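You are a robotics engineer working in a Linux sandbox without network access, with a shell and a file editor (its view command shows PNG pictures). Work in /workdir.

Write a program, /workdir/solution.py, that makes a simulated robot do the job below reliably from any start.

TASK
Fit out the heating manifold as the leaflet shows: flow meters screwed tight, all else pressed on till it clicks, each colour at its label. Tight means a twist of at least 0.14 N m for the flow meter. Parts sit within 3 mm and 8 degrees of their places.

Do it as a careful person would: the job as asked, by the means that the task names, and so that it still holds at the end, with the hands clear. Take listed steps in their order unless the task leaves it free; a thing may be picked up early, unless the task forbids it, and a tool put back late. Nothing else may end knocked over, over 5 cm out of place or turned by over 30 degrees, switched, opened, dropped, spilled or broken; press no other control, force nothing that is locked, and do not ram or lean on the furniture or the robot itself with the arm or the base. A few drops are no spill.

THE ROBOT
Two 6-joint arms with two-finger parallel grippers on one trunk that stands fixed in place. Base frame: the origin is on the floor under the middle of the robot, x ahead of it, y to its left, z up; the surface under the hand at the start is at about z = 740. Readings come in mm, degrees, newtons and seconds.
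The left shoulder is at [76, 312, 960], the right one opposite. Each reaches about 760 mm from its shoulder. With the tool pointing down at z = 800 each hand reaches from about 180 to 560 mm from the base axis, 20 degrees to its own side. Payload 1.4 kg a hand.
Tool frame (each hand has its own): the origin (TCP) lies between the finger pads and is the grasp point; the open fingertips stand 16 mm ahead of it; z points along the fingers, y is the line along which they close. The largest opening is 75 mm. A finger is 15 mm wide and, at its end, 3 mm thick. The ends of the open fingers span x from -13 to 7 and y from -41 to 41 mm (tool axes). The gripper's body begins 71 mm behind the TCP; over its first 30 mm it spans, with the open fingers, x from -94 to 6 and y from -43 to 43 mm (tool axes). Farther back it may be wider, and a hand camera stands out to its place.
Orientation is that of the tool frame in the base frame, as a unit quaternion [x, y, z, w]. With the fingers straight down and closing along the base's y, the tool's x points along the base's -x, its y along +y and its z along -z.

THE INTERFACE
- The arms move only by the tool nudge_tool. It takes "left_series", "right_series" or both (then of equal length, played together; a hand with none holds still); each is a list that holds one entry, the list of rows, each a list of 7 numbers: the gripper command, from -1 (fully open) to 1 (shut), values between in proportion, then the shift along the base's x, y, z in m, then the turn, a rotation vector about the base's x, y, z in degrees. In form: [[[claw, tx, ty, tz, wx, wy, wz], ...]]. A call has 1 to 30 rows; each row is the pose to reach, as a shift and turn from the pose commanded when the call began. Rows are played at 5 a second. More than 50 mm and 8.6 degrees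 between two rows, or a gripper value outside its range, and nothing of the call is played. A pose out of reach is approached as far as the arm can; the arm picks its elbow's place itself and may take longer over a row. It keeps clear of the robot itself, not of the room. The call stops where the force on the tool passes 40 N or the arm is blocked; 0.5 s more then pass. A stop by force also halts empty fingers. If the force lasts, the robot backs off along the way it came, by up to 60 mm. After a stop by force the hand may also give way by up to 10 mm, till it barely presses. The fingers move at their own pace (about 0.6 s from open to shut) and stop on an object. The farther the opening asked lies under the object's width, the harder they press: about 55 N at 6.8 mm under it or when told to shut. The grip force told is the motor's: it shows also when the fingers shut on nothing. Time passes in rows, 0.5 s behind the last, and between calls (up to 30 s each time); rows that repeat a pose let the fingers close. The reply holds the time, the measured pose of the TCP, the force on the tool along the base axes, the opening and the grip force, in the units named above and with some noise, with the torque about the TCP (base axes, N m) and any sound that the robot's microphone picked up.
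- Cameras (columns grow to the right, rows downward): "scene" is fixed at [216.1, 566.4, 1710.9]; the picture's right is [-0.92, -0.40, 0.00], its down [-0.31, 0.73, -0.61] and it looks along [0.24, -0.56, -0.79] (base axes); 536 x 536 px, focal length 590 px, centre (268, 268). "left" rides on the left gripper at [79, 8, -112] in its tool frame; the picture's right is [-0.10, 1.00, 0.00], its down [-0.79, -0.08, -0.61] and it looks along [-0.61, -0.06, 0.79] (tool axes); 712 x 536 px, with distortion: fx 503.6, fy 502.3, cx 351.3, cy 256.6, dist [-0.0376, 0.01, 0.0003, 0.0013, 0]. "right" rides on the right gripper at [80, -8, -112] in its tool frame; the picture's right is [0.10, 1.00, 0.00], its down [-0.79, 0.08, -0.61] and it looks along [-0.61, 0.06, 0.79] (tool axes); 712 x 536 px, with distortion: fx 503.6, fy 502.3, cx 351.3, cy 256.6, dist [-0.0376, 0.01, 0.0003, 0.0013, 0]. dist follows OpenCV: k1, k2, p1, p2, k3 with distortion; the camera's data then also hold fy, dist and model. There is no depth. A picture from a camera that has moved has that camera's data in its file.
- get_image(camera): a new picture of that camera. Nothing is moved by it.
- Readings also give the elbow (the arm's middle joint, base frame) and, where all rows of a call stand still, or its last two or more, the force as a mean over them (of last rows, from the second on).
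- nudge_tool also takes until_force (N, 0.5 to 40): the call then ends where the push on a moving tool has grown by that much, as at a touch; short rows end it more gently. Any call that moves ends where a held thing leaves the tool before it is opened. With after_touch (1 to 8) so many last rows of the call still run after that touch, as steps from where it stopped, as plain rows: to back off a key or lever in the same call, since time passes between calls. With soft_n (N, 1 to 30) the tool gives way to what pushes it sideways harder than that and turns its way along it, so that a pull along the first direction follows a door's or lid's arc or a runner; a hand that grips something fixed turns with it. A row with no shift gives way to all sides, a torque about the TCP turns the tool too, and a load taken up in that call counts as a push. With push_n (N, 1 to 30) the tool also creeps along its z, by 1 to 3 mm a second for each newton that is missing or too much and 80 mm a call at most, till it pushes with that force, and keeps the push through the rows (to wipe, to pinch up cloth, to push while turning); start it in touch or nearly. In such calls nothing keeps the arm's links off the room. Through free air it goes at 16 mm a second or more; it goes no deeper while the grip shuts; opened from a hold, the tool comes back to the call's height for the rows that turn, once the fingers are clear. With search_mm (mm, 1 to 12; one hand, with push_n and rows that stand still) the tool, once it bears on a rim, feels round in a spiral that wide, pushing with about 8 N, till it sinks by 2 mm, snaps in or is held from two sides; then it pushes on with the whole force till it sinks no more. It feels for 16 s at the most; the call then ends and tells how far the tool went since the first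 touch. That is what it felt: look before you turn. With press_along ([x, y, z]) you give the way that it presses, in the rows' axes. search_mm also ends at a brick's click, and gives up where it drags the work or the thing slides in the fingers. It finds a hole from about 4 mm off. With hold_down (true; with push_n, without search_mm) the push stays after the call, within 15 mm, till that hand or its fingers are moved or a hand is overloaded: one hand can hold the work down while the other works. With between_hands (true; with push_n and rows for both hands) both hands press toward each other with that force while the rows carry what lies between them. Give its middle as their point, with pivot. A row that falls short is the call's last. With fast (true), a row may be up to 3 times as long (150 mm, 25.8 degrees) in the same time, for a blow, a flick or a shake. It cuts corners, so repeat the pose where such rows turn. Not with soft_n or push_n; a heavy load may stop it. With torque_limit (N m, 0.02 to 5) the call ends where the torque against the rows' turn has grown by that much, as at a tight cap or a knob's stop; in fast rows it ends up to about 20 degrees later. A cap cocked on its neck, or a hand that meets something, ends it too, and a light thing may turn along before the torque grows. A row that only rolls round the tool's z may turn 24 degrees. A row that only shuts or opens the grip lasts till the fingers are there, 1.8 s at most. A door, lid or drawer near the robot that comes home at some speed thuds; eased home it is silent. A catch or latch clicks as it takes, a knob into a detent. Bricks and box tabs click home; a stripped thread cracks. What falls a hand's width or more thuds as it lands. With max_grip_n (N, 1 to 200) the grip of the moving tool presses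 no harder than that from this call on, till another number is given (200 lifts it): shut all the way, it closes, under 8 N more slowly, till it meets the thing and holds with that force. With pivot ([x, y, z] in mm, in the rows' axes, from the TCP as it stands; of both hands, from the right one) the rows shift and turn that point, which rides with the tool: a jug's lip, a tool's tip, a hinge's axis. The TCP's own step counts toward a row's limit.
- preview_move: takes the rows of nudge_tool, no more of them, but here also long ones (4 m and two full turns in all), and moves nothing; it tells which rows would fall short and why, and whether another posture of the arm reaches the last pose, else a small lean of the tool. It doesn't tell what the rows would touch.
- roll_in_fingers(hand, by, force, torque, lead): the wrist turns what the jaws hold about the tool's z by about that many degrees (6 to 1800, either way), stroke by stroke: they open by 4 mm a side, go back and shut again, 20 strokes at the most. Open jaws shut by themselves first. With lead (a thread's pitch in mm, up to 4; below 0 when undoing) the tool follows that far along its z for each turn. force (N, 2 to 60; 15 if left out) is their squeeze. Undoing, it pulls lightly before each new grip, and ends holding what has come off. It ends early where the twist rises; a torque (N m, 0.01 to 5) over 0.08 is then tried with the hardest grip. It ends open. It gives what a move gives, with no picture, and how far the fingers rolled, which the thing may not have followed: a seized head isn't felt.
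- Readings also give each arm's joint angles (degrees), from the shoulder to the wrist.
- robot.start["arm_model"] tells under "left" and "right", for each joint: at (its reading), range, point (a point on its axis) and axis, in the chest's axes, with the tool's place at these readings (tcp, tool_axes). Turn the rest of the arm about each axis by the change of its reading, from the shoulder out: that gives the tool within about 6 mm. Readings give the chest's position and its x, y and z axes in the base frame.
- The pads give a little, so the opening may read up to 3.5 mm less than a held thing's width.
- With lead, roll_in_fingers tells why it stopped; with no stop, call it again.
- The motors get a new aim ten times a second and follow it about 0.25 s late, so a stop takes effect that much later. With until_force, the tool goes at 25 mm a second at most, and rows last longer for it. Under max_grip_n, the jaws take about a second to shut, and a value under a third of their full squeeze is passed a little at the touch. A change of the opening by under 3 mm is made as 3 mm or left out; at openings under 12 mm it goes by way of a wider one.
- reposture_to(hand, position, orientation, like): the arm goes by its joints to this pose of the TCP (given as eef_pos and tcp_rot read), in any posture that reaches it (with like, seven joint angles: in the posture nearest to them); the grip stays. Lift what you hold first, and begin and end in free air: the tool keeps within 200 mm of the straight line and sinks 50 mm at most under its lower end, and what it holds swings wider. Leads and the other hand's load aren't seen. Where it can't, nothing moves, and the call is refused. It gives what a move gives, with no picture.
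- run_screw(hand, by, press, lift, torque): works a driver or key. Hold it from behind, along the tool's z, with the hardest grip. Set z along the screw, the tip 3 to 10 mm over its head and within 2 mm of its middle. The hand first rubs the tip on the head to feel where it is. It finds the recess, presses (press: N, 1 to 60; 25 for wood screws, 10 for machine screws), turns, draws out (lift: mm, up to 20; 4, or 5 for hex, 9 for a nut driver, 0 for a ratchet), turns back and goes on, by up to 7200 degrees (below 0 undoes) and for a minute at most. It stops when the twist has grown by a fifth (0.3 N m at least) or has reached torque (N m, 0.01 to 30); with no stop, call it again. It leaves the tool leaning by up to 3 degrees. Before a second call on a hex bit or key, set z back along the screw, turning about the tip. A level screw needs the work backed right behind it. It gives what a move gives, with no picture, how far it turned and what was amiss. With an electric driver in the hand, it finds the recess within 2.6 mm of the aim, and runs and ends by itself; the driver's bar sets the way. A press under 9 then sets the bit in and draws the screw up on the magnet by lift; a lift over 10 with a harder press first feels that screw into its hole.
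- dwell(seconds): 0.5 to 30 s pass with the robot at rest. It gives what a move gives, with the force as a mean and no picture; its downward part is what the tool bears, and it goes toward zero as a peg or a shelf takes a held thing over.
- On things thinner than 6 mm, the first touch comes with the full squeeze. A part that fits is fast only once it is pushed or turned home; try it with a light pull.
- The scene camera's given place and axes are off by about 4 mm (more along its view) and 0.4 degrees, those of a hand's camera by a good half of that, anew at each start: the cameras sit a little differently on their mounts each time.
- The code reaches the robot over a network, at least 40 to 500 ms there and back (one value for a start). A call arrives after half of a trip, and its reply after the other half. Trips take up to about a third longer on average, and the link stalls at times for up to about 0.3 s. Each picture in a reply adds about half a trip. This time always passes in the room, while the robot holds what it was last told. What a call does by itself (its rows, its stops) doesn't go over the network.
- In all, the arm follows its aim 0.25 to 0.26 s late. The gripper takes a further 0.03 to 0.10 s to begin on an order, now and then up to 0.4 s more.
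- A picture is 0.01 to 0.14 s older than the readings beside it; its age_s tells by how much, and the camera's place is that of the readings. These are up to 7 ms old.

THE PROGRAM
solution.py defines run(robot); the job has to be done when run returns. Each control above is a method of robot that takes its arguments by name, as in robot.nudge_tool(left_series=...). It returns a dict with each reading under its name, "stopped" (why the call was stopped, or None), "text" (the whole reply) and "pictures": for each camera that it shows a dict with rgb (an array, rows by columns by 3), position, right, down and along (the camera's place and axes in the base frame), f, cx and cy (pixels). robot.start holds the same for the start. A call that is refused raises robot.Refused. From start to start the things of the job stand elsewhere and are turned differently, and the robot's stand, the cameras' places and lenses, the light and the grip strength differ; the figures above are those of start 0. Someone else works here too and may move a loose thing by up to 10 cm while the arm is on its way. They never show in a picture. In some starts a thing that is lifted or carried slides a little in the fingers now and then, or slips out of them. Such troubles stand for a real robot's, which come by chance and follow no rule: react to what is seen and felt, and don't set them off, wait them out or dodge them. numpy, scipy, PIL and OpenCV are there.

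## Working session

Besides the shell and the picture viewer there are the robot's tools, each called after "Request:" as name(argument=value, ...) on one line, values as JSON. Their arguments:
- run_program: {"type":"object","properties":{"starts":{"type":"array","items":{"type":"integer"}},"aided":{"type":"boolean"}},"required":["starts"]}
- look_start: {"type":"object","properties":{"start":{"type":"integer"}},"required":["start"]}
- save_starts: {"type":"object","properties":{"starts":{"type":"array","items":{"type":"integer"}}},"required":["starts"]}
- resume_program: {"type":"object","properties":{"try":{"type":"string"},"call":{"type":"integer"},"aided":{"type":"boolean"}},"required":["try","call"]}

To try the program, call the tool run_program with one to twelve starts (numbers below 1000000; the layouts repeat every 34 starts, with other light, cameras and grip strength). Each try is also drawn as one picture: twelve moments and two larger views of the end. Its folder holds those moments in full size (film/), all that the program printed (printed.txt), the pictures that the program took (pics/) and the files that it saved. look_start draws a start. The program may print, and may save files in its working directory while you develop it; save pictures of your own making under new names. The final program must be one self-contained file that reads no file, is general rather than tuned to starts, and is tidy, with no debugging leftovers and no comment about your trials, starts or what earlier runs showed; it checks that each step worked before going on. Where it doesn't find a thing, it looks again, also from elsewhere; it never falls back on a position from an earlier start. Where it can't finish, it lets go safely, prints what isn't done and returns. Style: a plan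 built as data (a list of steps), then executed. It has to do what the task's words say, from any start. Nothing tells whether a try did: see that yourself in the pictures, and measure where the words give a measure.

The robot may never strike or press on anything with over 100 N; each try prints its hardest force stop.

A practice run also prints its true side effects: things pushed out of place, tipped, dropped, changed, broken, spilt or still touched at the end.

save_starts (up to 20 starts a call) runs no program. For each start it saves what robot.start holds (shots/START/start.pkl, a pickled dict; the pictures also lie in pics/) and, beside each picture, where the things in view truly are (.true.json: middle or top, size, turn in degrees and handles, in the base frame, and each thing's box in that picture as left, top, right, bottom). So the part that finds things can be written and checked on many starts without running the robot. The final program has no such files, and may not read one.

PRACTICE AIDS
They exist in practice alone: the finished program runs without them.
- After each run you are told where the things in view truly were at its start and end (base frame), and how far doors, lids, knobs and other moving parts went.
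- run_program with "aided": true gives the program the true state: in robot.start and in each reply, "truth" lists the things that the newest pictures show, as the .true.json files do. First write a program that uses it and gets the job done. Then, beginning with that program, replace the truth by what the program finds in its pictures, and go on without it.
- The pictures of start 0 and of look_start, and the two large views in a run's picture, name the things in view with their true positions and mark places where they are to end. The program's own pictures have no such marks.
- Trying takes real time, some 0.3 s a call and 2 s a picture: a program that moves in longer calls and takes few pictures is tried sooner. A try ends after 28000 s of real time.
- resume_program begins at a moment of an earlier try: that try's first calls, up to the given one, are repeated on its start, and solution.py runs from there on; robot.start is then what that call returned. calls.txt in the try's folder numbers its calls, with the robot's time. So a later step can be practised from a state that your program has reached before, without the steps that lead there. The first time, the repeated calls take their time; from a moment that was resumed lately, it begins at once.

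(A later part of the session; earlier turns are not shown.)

View /workdir/tmp/m0.png

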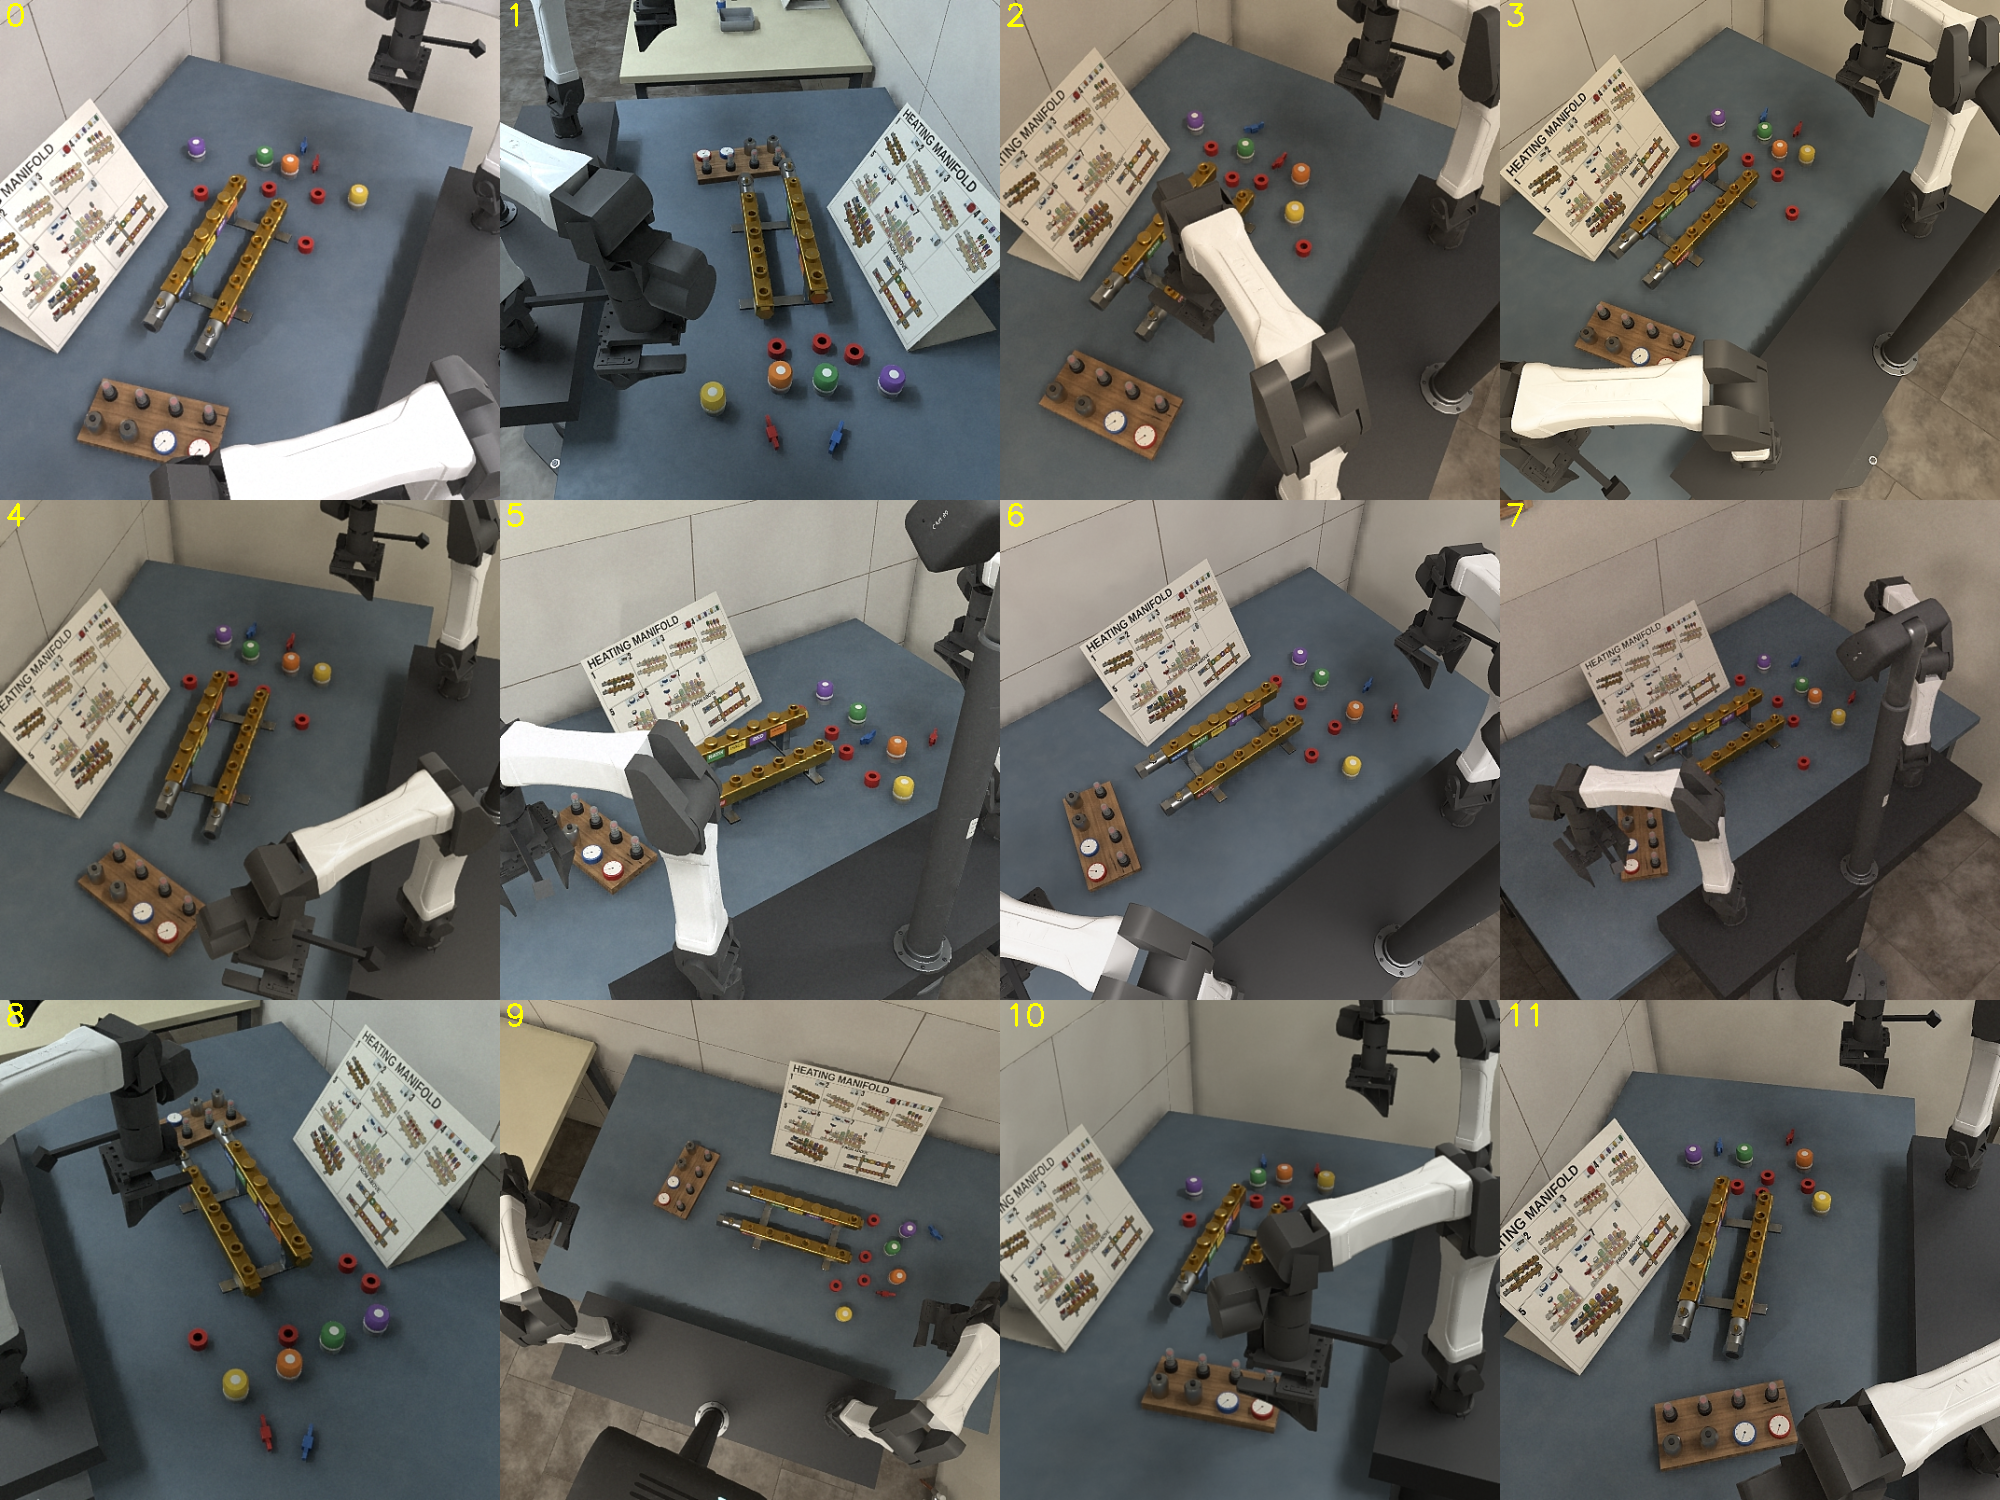

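View /workdir/tmp/m1.png

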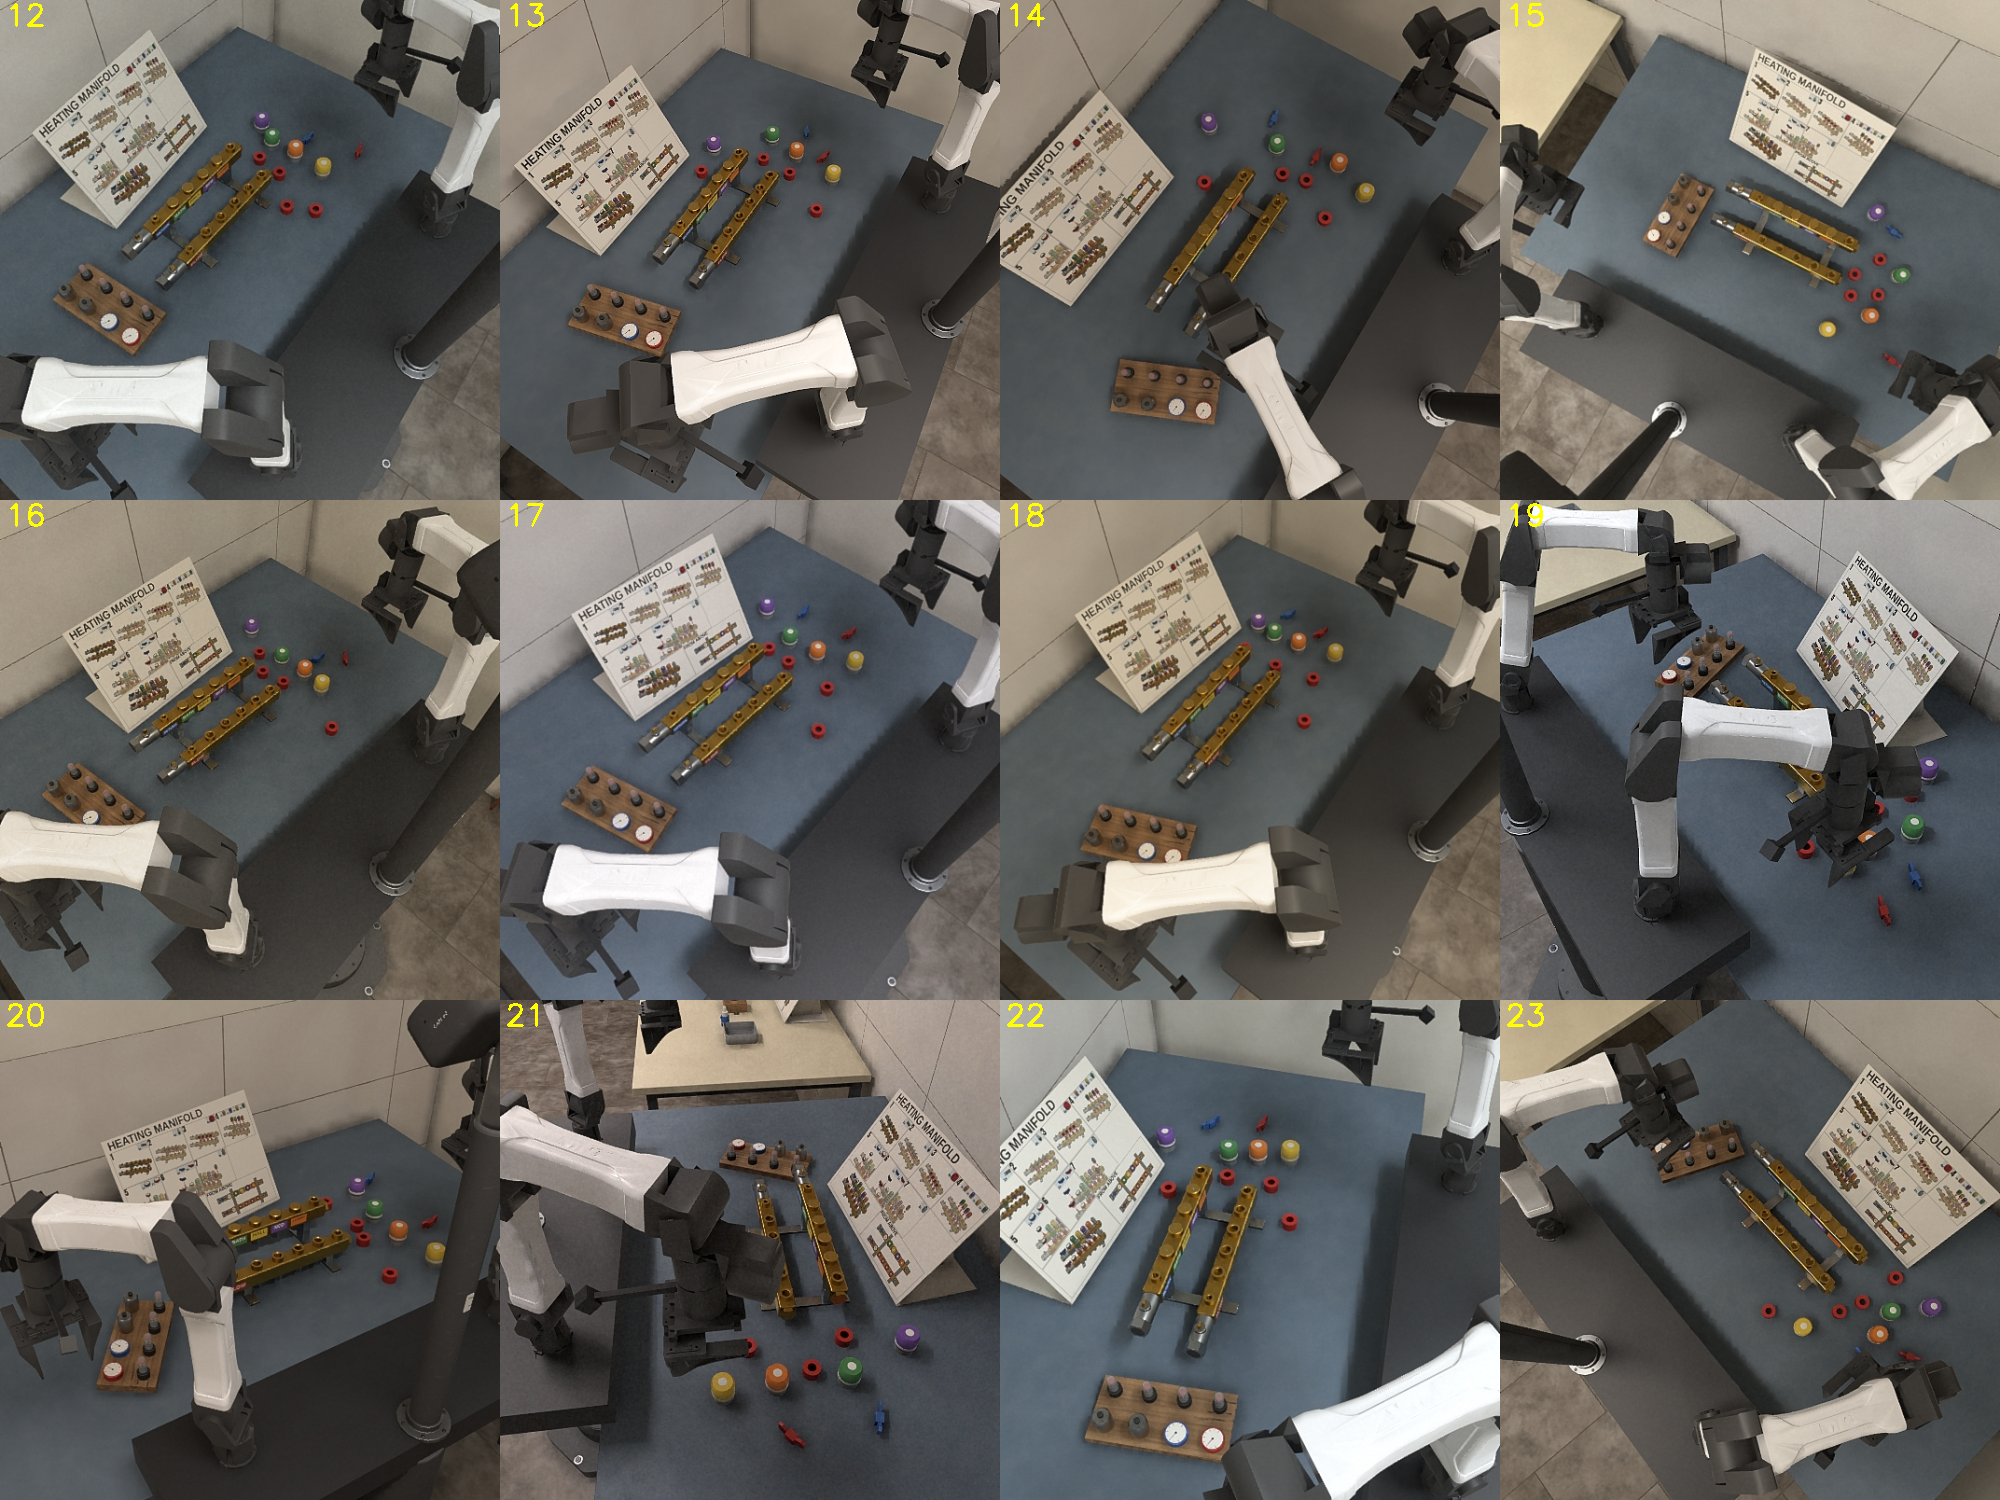

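```bash
cd /workdir; python3 - <<'E'
import json,collections,numpy as np
for s in range(34):
    th={}
    for c in ['scene','left','right']:
        for t in json.load(open(f'shots/{s}/pics/000_{c}.true.json'))['things']:
            th[(t['name'],tuple(t['centre']))]=t
    by=collections.defaultdict(list)
    for (n,c),t in th.items(): by[n].append((int(c[0]),int(c[1]))+((int(t['yaw']),) if n=='wing handle' else ()))
    print(s,' | '.join(f"{n[:6]} {sorted(v)}".replace(', ',',') for n,v in by.items() if n in('flow meter','lock collar','valve head','wing handle')), [n for n in by if n not in('flow meter','lock collar','valve head','wing handle','pipe thermometer')])
E
```

```text
0 flow m [(422,259),(483,270),(544,280),(606,291)] | lock c [(400,-180),(424,-331),(538,-306),(683,-230)] | valve  [(334,-349),(515,-382),(583,-385),(752,-348)] | wing h [(464,-430,-82),(513,-481,-79)] []
1 flow m [(393,236),(455,242),(516,248),(578,253)] | lock c [(292,-206),(500,-304),(586,-301),(641,-330)] | valve  [(378,-403),(496,-374),(574,-386),(688,-400)] | wing h [(471,-465,-79),(574,-483,-123)] []
2 flow m [(377,252),(439,259),(500,266),(562,273)] | lock c [(315,-196),(493,-316),(558,-288),(658,-349)] | valve  [(373,-260),(414,-370),(572,-374),(735,-393)] | wing h [(487,-397,-99),(602,-468,-127)] []
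3 flow m [(343,224),(402,241),(462,259),(521,277)] | lock c [(344,-223),(449,-305),(547,-298),(715,-264)] | valve  [(417,-398),(488,-367),(562,-397),(703,-358)] | wing h [(501,-478,-79),(614,-465,-73)] []
4 flow m [(477,323),(534,299),(591,275),(648,251)] | lock c [(381,-214),(494,-283),(583,-309),(679,-271)] | valve  [(366,-365),(449,-382),(559,-399),(644,-439)] | wing h [(473,-481,-93),(585,-500,-98)] []
5 flow m [(456,253),(516,270),(576,287),(635,303)] | lock c [(378,-285),(483,-297),(559,-315),(669,-299)] | valve  [(302,-303),(414,-387),(565,-398),(687,-392)] | wing h [(410,-504,-57),(496,-374,-79)] []
6 flow m [(447,299),(507,285),(567,271),(628,257)] | lock c [(398,-214),(426,-322),(545,-307),(644,-303)] | valve  [(305,-258),(422,-388),(563,-398),(660,-405)] | wing h [(358,-482,-49),(473,-495,-72)] []
7 flow m [(332,326),(386,294),(439,262),(492,230)] | lock c [(339,-196),(481,-290),(575,-310),(727,-285)] | valve  [(390,-388),(501,-399),(565,-403),(725,-385)] | wing h [(436,-498,-66),(675,-482,-75)] []
8 flow m [(470,230),(532,241),(593,251),(654,262)] | lock c [(360,-278),(509,-336),(688,-240),(704,-299)] | valve  [(383,-392),(480,-395),(573,-379),(662,-380)] | wing h [(398,-479,-103),(451,-518,-130)] []
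9 flow m [(493,294),(554,285),(615,276),(677,268)] | lock c [(401,-231),(442,-308),(514,-294),(635,-291)] | valve  [(324,-271),(479,-396),(560,-362),(630,-394)] | wing h [(422,-379,-80),(654,-483,-126)] []
10 flow m [(365,271),(427,275),(489,280),(551,284)] | lock c [(337,-207),(489,-333),(564,-315),(696,-187)] | valve  [(410,-428),(522,-430),(582,-390),(727,-302)] | wing h [(449,-503,-79),(600,-508,-71)] []
11 flow m [(401,224),(458,246),(516,269),(574,291)] | lock c [(394,-329),(497,-343),(500,-281),(565,-298)] | valve  [(356,-259),(412,-401),(565,-396),(693,-371)] | wing h [(460,-502,-100),(639,-434,-81)] []
12 flow m [(468,234),(529,238),(591,243),(653,248)] | lock c [(330,-244),(396,-208),(477,-288),(552,-299)] | valve  [(387,-363),(482,-370),(559,-367),(622,-402)] | wing h [(345,-489,-74),(489,-440,-100)] []
13 flow m [(505,263),(565,276),(626,288),(687,301)] | lock c [(334,-212),(461,-297),(556,-310),(691,-174)] | valve  [(344,-342),(477,-372),(574,-398),(710,-273)] | wing h [(403,-409,-105),(496,-483,-69)] []
14 flow m [(388,233),(444,260),(500,287),(555,314)] | lock c [(368,-266),(463,-330),(526,-312),(684,-179)] | valve  [(317,-375),(416,-412),(581,-369),(768,-324)] | wing h [(478,-405,-88),(634,-441,-80)] []
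15 flow m [(357,243),(419,243),(481,242),(543,242)] | lock c [(466,-299),(504,-369),(529,-283),(604,-332)] | valve  [(346,-276),(436,-368),(584,-401),(726,-261)] | wing h [(352,-479,-100),(702,-336,-105)] []
16 flow m [(477,276),(539,285),(600,294),(661,303)] | lock c [(303,-271),(509,-302),(581,-289),(644,-340)] | valve  [(416,-361),(489,-371),(575,-365),(733,-394)] | wing h [(442,-509,-46),(505,-448,-104)] []
17 flow m [(462,241),(522,255),(583,270),(643,285)] | lock c [(334,-180),(399,-303),(534,-304),(607,-307)] | valve  [(392,-414),(491,-375),(582,-367),(708,-415)] | wing h [(474,-505,-102),(626,-486,-83)] []
18 flow m [(414,257),(472,280),(529,303),(587,326)] | lock c [(350,-177),(406,-314),(520,-294),(631,-298)] | valve  [(397,-418),(506,-393),(585,-386),(651,-397)] | wing h [(480,-482,-111),(603,-492,-116)] []
19 flow m [(447,228),(504,251),(562,275),(619,298)] | lock c [(386,-311),(449,-290),(566,-320),(660,-331)] | valve  [(421,-388),(485,-383),(585,-406),(722,-314)] | wing h [(418,-502,-114),(517,-483,-114)] []
20 flow m [(360,336),(412,301),(463,267),(515,232)] | lock c [(356,-275),(495,-306),(549,-328),(667,-314)] | valve  [(346,-400),(456,-382),(559,-388),(667,-415)] | wing h [(465,-493,-83),(703,-488,-65)] []
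21 flow m [(427,326),(484,299),(540,273),(596,247)] | lock c [(373,-197),(399,-291),(513,-354),(592,-290)] | valve  [(344,-380),(443,-374),(578,-377),(707,-321)] | wing h [(453,-473,-51),(611,-462,-109)] []
22 flow m [(416,242),(477,248),(539,253),(601,259)] | lock c [(386,-203),(450,-303),(554,-301),(673,-229)] | valve  [(428,-401),(501,-383),(569,-366),(729,-375)] | wing h [(520,-503,-102),(646,-475,-123)] []
23 flow m [(386,292),(444,270),(502,248),(560,226)] | lock c [(336,-181),(470,-298),(531,-318),(640,-329)] | valve  [(372,-266),(498,-399),(562,-380),(646,-438)] | wing h [(439,-415,-89),(525,-490,-58)] []
24 flow m [(353,328),(405,293),(456,258),(507,224)] | lock c [(373,-190),(501,-330),(703,-282),(705,-207)] | valve  [(364,-333),(423,-365),(582,-403),(689,-391)] | wing h [(525,-399,-105),(527,-472,-117)] []
25 flow m [(392,286),(453,273),(513,259),(574,245)] | lock c [(447,-289),(505,-287),(584,-304),(708,-288)] | valve  [(393,-417),(496,-401),(563,-373),(770,-282)] | wing h [(494,-521,-92),(657,-422,-110)] []
26 flow m [(384,261),(445,273),(506,285),(567,296)] | lock c [(402,-289),(485,-318),(572,-293),(657,-356)] | valve  [(324,-253),(377,-373),(564,-379),(727,-404)] | wing h [(463,-384,-101),(480,-478,-110)] []
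27 flow m [(355,225),(415,238),(476,251),(536,264)] | lock c [(325,-195),(472,-297),(514,-371),(555,-307)] | valve  [(355,-392),(438,-373),(591,-379),(736,-261)] | wing h [(532,-449,-95),(672,-504,-63)] []
28 flow m [(419,236),(481,244),(542,252),(604,260)] | lock c [(397,-234),(509,-293),(576,-295),(654,-289)] | valve  [(357,-297),(461,-395),(585,-379),(669,-409)] | wing h [(453,-477,-98),(561,-494,-73)] []
29 flow m [(385,222),(447,224),(509,226)] | lock c [(388,-276),(459,-314),(515,-291),(677,-255)] | valve  [(384,-403),(504,-379),(578,-370),(700,-397)] | wing h [(470,-509,-99),(542,-483,-103)] ['air vent']
30 flow m [(382,238),(438,265),(493,292),(549,319)] | lock c [(299,-261),(410,-288),(612,-338),(672,-240)] | valve  [(376,-376),(506,-381),(581,-404),(694,-337)] | wing h [(400,-481,-96),(572,-477,-129)] []
31 flow m [(355,133),(417,138),(478,144),(540,149)] | lock c [(343,-288),(477,-381),(536,-406),(633,-388)] | valve  [(359,-459),(462,-470),(628,-484),(701,-412)] | wing h [(457,-603,-86),(585,-591,-117)] []
32 flow m [(454,226),(516,229),(578,232),(640,234)] | lock c [(391,-210),(434,-322),(520,-298),(643,-329)] | valve  [(307,-333),(464,-402),(562,-359),(721,-383)] | wing h [(378,-368,-69),(453,-479,-94)] []
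33 flow m [(393,284),(453,271),(514,258),(575,245)] | lock c [(334,-213),(508,-290),(586,-300),(699,-301)] | valve  [(353,-284),(456,-371),(576,-407),(692,-409)] | wing h [(517,-447,-87),(623,-373,-83)] []
```

```bash
cd /workdir; python3 - <<'E'
import pickle,numpy as np
d=pickle.load(open('shots/0/start.pkl','rb'))
c=d['pictures']['scene']
def bp(u,v,z):
    r=c['along']+(u-c['cx'])/c['f']*c['right']+(v-c['cy'])/c['f']*c['down']
    return c['position']+r*(z-c['position'][2])/r[2]
for n,u,v,z in [('leaf l',62,376,740),('leaf r',180,215,740),('stem f',227,356,800),('stem r',172,326,820),('end f',296,222,800),('end r',253,196,820)]:
    print(n,bp(u,v,z).round())
E
cat > solution.py <<'E'
import numpy as np, pickle, cv2
from scipy.spatial.transform import Rotation as Rot
DOWN=np.diag([-1.,1,-1])
def orient(yaw=0,pitch=0,roll=0):
    return Rot.from_euler('ZYX',[yaw,-pitch,roll],degrees=True).as_matrix()@DOWN
class Arm:
    def __init__(s,robot,side):
        s.r=robot;s.side=side
        s.p=np.array(robot.start[side+'_eef_pos']);s.R=Rot.from_quat(robot.start[side+'_tcp_rot']).as_matrix();s.g=-1
    def move(s,p,R=None,step=40,**kw):
        p=np.array(p,float);R=s.R if R is None else R
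        d=p-s.p;w=Rot.from_matrix(R@s.R.T).as_rotvec(degrees=True)
        n=int(max(1,np.ceil(np.linalg.norm(d)/step),np.ceil(np.linalg.norm(w)/7)))
        rows=[[s.g,*(d*k/n/1000),*(w*k/n)] for k in range(1,n+1)]
        rows+= [rows[-1]]*2
        r=s.r.nudge_tool(**{s.side+'_series':[rows]},**kw)
        s.p=p;s.R=R
        print(s.side,'cmd',p,'got',r[s.side+'_eef_pos'],r['stopped'],list(r.get('pictures',{})))
        return r
def run(robot):
    L=Arm(robot,'left');R=Arm(robot,'right')
    print(robot.start.keys())
    print(robot.start.get('truth'))
    r=L.move([400,200,1050],orient(-20,20));print(r['text']);print(r.keys())
    r=robot.get_image(camera='left');print(r['text']);print(r.keys())
    for p,o in [([560,60,1050],(0,35)),([680,70,1000],(0,40)),([680,-70,1000],(0,40)),([680,-70,930],(0,40)),([680,70,930],(0,40)),([520,80,950],(0,-10)),([520,-80,950],(0,-10)),([450,0,900],(0,10)),([480,280,900],(0,0))]:
        L.move(p,orient(*o)); r=robot.get_image(camera='left')
    print(r.get('truth'))
    r=robot.preview_move(left_series=[[[-1,0.3,0,0,0,0,0],[-1,0.5,0,0,0,0,0]]]);print(r['text']);print(r.keys())
E
```

```text
leaf l [761. 252. 740.]
leaf r [ 755. -186.  740.]
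stem f [485. 125. 800.]
stem r [595. 119. 820.]
end f [ 491. -217.  800.]
end r [ 595. -233.  820.]
```

Request:
run_program(starts=[0], aided=true)

```text
start 0: the program ran to its end; ended at 20 s after 21 calls; force stops 0; side effects: none; picture: runs/004_start0/film.png
truly, at the start (base frame, mm): flow meter middle [422.0, 259.0, 777.0], turned -80.0 degrees; flow meter middle [483.0, 270.0, 777.0], turned -80.0 degrees; flow meter middle [544.0, 280.0, 777.0], turned -80.0 degrees; flow meter middle [606.0, 291.0, 777.0], turned -80.0 degrees; lock collar middle [400.0, -180.0, 750.0], turned -90.0 degrees; lock collar middle [424.0, -331.0, 750.0], turned -72.0 degrees; lock collar middle [683.0, -230.0, 750.0], turned -86.0 degrees; lock collar middle [538.0, -306.0, 750.0], turned -100.0 degrees; valve head middle [583.0, -385.0, 766.0], turned -91.0 degrees; valve head middle [334.0, -349.0, 766.0], turned -51.0 degrees; valve head middle [752.0, -348.0, 766.0], turned -75.0 degrees; valve head middle [515.0, -382.0, 766.0], turned -92.0 degrees; pipe thermometer middle [412.0, 319.0, 759.0], turned -80.0 degrees; pipe thermometer middle [473.0, 329.0, 759.0], turned -80.0 degrees; wing handle middle [464.0, -430.0, 752.0], turned -82.0 degrees; wing handle middle [513.0, -481.0, 752.0], turned -79.0 degrees
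truly, at the end (base frame, mm): flow meter middle [422.0, 259.0, 777.0], turned -80.0 degrees; flow meter middle [483.0, 270.0, 777.0], turned -80.0 degrees; flow meter middle [544.0, 280.0, 777.0], turned -80.0 degrees; flow meter middle [606.0, 291.0, 777.0], turned -80.0 degrees; lock collar middle [400.0, -180.0, 750.0], turned -90.0 degrees; lock collar middle [424.0, -331.0, 750.0], turned -72.0 degrees; lock collar middle [683.0, -230.0, 750.0], turned -86.0 degrees; lock collar middle [538.0, -306.0, 750.0], turned -100.0 degrees; valve head middle [583.0, -385.0, 766.0], turned -91.0 degrees; valve head middle [334.0, -349.0, 766.0], turned -51.0 degrees; valve head middle [752.0, -348.0, 766.0], turned -75.0 degrees; valve head middle [515.0, -382.0, 766.0], turned -92.0 degrees; pipe thermometer middle [412.0, 319.0, 759.0], turned -80.0 degrees; pipe thermometer middle [473.0, 329.0, 759.0], turned -80.0 degrees; wing handle middle [464.0, -430.0, 752.0], turned -82.0 degrees; wing handle middle [513.0, -481.0, 752.0], turned -79.0 degrees
centre': [422.0, 259.0, 777.0], 'size': [26.0, 25.0, 60.0], 'yaw': -80.0, 'tilt': 0, 'foot_top_z': [747.0, 807.0]}, {'name': 'flow meter', 'centre': [483.0, 270.0, 777.0], 'size': [26.0, 25.0, 60.0], 'yaw': -80.0, 'tilt': 0, 'foot_top_z': [747.0, 807.0]}, {'name': 'flow meter', 'centre': [544.0, 280.0, 777.0], 'size': [26.0, 25.0, 60.0], 'yaw': -80.0, 'tilt': 0, 'foot_top_z': [747.0, 807.0]}, {'name': 'flow meter', 'centre': [606.0, 291.0, 777.0], 'size': [26.0, 25.0, 60.0], 'yaw': -80.0, 'tilt': 0, 'foot_top_z': [747.0, 807.0]}, {'name': 'lock collar', 'centre': [400.0, -180.0, 750.0], 'size': [34.0, 34.0, 21.0], 'yaw': -90.0, 'tilt': 0, 'foot_top_z': [740.0, 761.0]}, {'name': 'lock collar', 'centre': [424.0, -331.0, 750.0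], 'size': [34.0, 34.0, 21.0], 'yaw': -72.0, 'tilt': 0, 'foot_top_z': [740.0, 761.0]}, {'name': 'lock collar', 'centre': [683.0, -230.0, 750.0], 'size': [34.0, 34.0, 21.0], 'yaw': -86.0, 'tilt': 0, 'foot_top_z': [740.0, 761.0]}, {'name': 'lock collar', 'centre': [538.0, -306.0, 750.0], 'size': [34.0, 34.0, 21.0], 'yaw': -100.0, 'tilt': 0, 'foot_top_z': [740.0, 761.0]}, {'name': 'valve head', 'centre': [583.0, -385.0, 766.0], 'size': [42.0, 41.0, 52.0], 'yaw': -91.0, 'tilt': 0, 'foot_top_z': [740.0, 792.0]}, {'name': 'valve head', 'centre': [334.0, -349.0, 766.0], 'size': [42.0, 41.0, 52.0], 'yaw': -51.0, 'tilt': 0, 'foot_top_z': [740.0, 792.0]}, {'name': 'valve head', 'centre': [752.0, -348.0, 766.0], 'size': [42.0, 41.0, 52.0], 'yaw': -75.0, 'tilt': 0, 'foot_top_z': [740.0, 792.0]}, {'name': 'valve head', 'centre': [515.0, -382.0, 766.0], 'size': [42.0, 41.0, 52.0], 'yaw': -92.0, 'tilt': 0, 'foot_top_z': [740.0, 792.0]}, {'name': 'pipe thermometer', 'centre': [412.0, 319.0, 759.0], 'size': [40.0, 39.0, 25.0], 'yaw': -80.0, 'tilt': 0, 'foot_top_z': [747.0, 772.0]}, {'name': 'pipe thermometer', 'centre': [473.0, 329.0, 759.0], 'size': [40.0, 39.0, 25.0], 'yaw': -80.0, 'tilt': 0, 'foot_top_z': [747.0, 772.0]}, {'name': 'wing handle', 'centre': [464.0, -430.0, 752.0], 'size': [56.0, 15.0, 24.0], 'yaw': -82.0, 'tilt': 0, 'foot_top_z': [740.0, 764.0]}, {'name': 'wing handle', 'centre': [513.0, -481.0, 752.0], 'size': [56.0, 15.0, 24.0], 'yaw': -79.0, 'tilt': 0, 'foot_top_z': [740.0, 764.0]}]
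left hand would fall short: row 1, 2 (row 1: joint 4 at its end (1 is at the shoulder); short by 210.0 mm and 0.0 degrees; no clear posture reaches the last pose from here)
dict_keys(['stopped', 'text', 'left hand would fall short', 'truth', 'pictures'])
```

```bash
cd /workdir; ls -R runs/004_start0; cut -c1-600 runs/004_start0/printed.txt; cat runs/004_start0/calls.txt | cut -c1-200
```

```text
runs/004_start0:
calls.txt
film
film.png
pics
printed.txt
solution.py

runs/004_start0/film:
00_0s.png
01_0s.png
02_5s.png
03_5s.png
04_5s.png
05_11s.png
06_11s.png
07_17s.png
08_17s.png
09_17s.png
10_20s.png
11_20s.png

runs/004_start0/pics:
000_left.json
000_left.png
000_right.json
000_right.png
000_scene.json
000_scene.png
002_left.json
002_left.png
004_left.json
004_left.png
007_left.json
007_left.png
009_left.json
009_left.png
011_left.json
011_left.png
014_left.json
014_left.png
016_left.json
016_left.png
018_left.json
018_left.png
021_left.json
021_left.png
023_left.json
023_left.png
dict_keys(['stopped', 'text', 'time', 'left_eef_pos', 'left_tcp_rot', 'left_ft_force', 'left_ft_torque', 'left_finger_gap', 'left_grip_force', 'left_joint angles', 'left_elbow', 'right_eef_pos', 'right_tcp_rot', 'right_ft_force', 'right_ft_torque', 'right_finger_gap', 'right_grip_force', 'right_joint angles', 'right_elbow', 'chest position', 'chest axes', 'truth', 'pictures', 'arm_model'])
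[{'name': 'flow meter', 'centre': [422.0, 259.0, 777.0], 'size': [26.0, 25.0, 60.0], 'yaw': -80.0, 'tilt': 0, 'foot_top_z': [747.0, 807.0]}, {'name': 'flow meter', 'centre': [483.0, 270.0, 777.0], 'size': [26.0, 25.0, 60.0], 'yaw': -80.0, 'tilt': 0, 'foot_top_z': [747.0, 807.0]}, {'name': 'flow meter', 'centre': [544.0, 280.0, 777.0], 'size': [26.0, 25.0, 60.0], 'yaw': -80.0, 'tilt': 0, 'foot_top_z': [747.0, 807.0]}, {'name': 'flow meter', 'centre': [606.0, 291.0, 777.0], 'size': [26.0, 25.0, 60.0], 'yaw': -80.0, 'tilt': 0, 'foot_top_z': [747.0, 807.0]}, {'name': 'lock collar', 'centre': [400.
left cmd [ 400.  200. 1050.] got [393.1, 200.8, 1049.5] None []
time: 2.8
left_eef_pos: [393.1, 200.8, 1049.5]
left_tcp_rot: [0.175, 0.97, -0.035, 0.163]
left_ft_force: [-2.4, 0.3, -0.6]
left_mean force: [-1.91, 0.32, -1.65]
left_ft_torque: [-0.01, 0.03, 0.0]
left_finger_gap: 74.9
left_grip_force: 0.0
left_joint angles: [16.1, 10.6, 0.0, 76.7, 73.6, 88.0, -3.9]
left_elbow: [125.9, 281.1, 1220.0]
right_eef_pos: [279.4, -443.1, 1005.4]
right_tcp_rot: [0.006, 1.0, -0.003, -0.006]
right_ft_force: [-0.4, -0.1, 0.4]
right_mean force: [-0.07, 0.09, 0.13]
right_ft_torque: [-0.02, 0.02, -0.02]
right_finger_gap: 74.9
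right_grip_force: 0.1
right_joint angles: [-28.2, 6.7, 0.0, 91.9, 81.9, 90.6, -27.6]
right_elbow: [105.1, -323.9, 1221.9]
left joints allow a turn about the tool's z of: [120.0, -120.0]
chest position: [-0.0, -0.1, 960.0]
chest axes: [[1.0, 0.0, 0.0], [0.0, 1.0, 0.0], [0.0, 0.0, 1.0]]
dict_keys(['stopped', 'text', 'time', 'left_eef_pos', 'left_tcp_rot', 'left_ft_force', 'left_mean force', 'left_ft_torque', 'left_finger_gap', 'left_grip_force', 'left_joint angles', 'left_elbow', 'right_eef_pos', 'right_tcp_rot', 'right_ft_force', 'right_mean force', 'right_ft_torque', 'right_finger_gap', 'right_grip_force', 'right_joint angles', 'right_elbow', "left joints allow a turn about the tool's z of", 'chest position', 'chest axes', 'truth', 'pictures'])
taken
dict_keys(['stopped', 'text', 'taken', 'truth', 'pictures'])
left cmd [ 560.   60. 1050.] got [528.2, 89.0, 1056.2] None []
left cmd [ 680.   70. 1000.] got [528.0, 90.8, 1050.7] None []
left cmd [ 680.  -70. 1000.] got [528.2, 89.4, 1053.0] None []
left cmd [680. -70. 930.] got [526.4, 90.3, 961.5] None []
left cmd [680.  70. 930.] got [527.7, 231.3, 966.2] None []
left cmd [520.  80. 950.] got [421.5, 236.0, 989.9] None []
left cmd [520. -80. 950.] got [419.7, 188.1, 987.2] None []
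left cmd [450.   0. 900.] got [348.9, 262.5, 933.7] None []
left cmd [480. 280. 900.] got [377.5, 546.1, 937.0] None []
[{'name': 'flow meter', 'centre': [422.0, 259.0, 777.0], 'size': [26.0, 25.0, 60.0], 'yaw': -80.0, 'tilt': 0, 'foot_top_z': [747.0, 807.0]}, {'name': 'flow meter', 'centre': [483.0, 270.0, 777.0], 'size': [26.0, 25.0, 60.0], 'yaw': -80.0, 'tilt': 0, 'foot_top_z': [747.0, 807.0]}, {'name': 'flow meter', 'centre': [544.0, 280.0, 777.0], 'size': [26.0, 25.0, 60.0], 'yaw': -80.0, 'tilt': 0, 'foot_top_z': [747.0, 807.0]}, {'name': 'flow meter', 'centre': [606.0, 291.0, 777.0], 'size': [26.0, 25.0, 60.0], 'yaw': -80.0, 'tilt': 0, 'foot_top_z': [747.0, 807.0]}, {'name': 'lock collar', 'centre': [400.
left hand would fall short: row 1, 2 (row 1: joint 4 at its end (1 is at the shoulder); short by 210.0 mm and 0.0 degrees; no clear posture reaches the last pose from here)
dict_keys(['stopped', 'text', 'left hand would fall short', 'truth', 'pictures'])
1 2.8 s nudge_tool
2 3.0 s get_image
3 4.9 s nudge_tool
4 5.0 s get_image
5 6.1 s nudge_tool
6 6.3 s get_image
7 7.3 s nudge_tool
8 7.5 s get_image
9 9.1 s nudge_tool
10 9.3 s get_image
11 11.3 s nudge_tool
12 11.5 s get_image
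13 13.4 s nudge_tool
14 13.6 s get_image
15 14.8 s nudge_tool
16 14.9 s get_image
17 16.7 s nudge_tool
18 16.9 s get_image
19 19.7 s nudge_tool
20 19.9 s get_image
21 20.1 s preview_move
```

View /workdir/runs/004_start0/film.png

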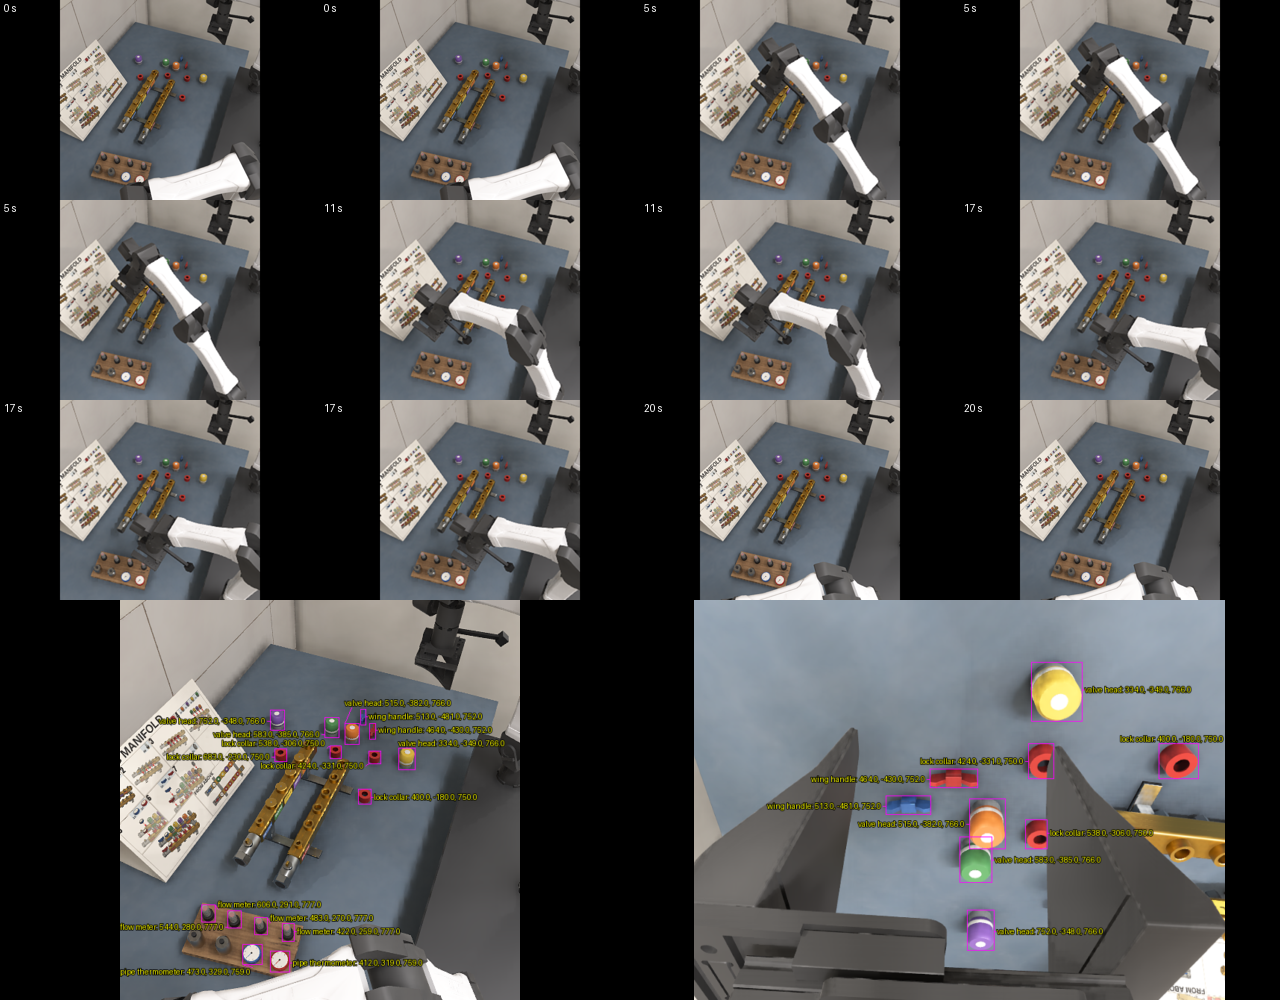

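```bash
cd /workdir; python3 - <<'E'
import cv2,numpy as np
ims=[cv2.imread(f'runs/004_start0/pics/{k:03d}_left.png')[::-1,::-1] for k in (2,4,11,14,16,21)]
cv2.imwrite('tmp/a.png',np.vstack([np.hstack(ims[:3]),np.hstack(ims[3:])]))
E
```

```text
(no output)
```

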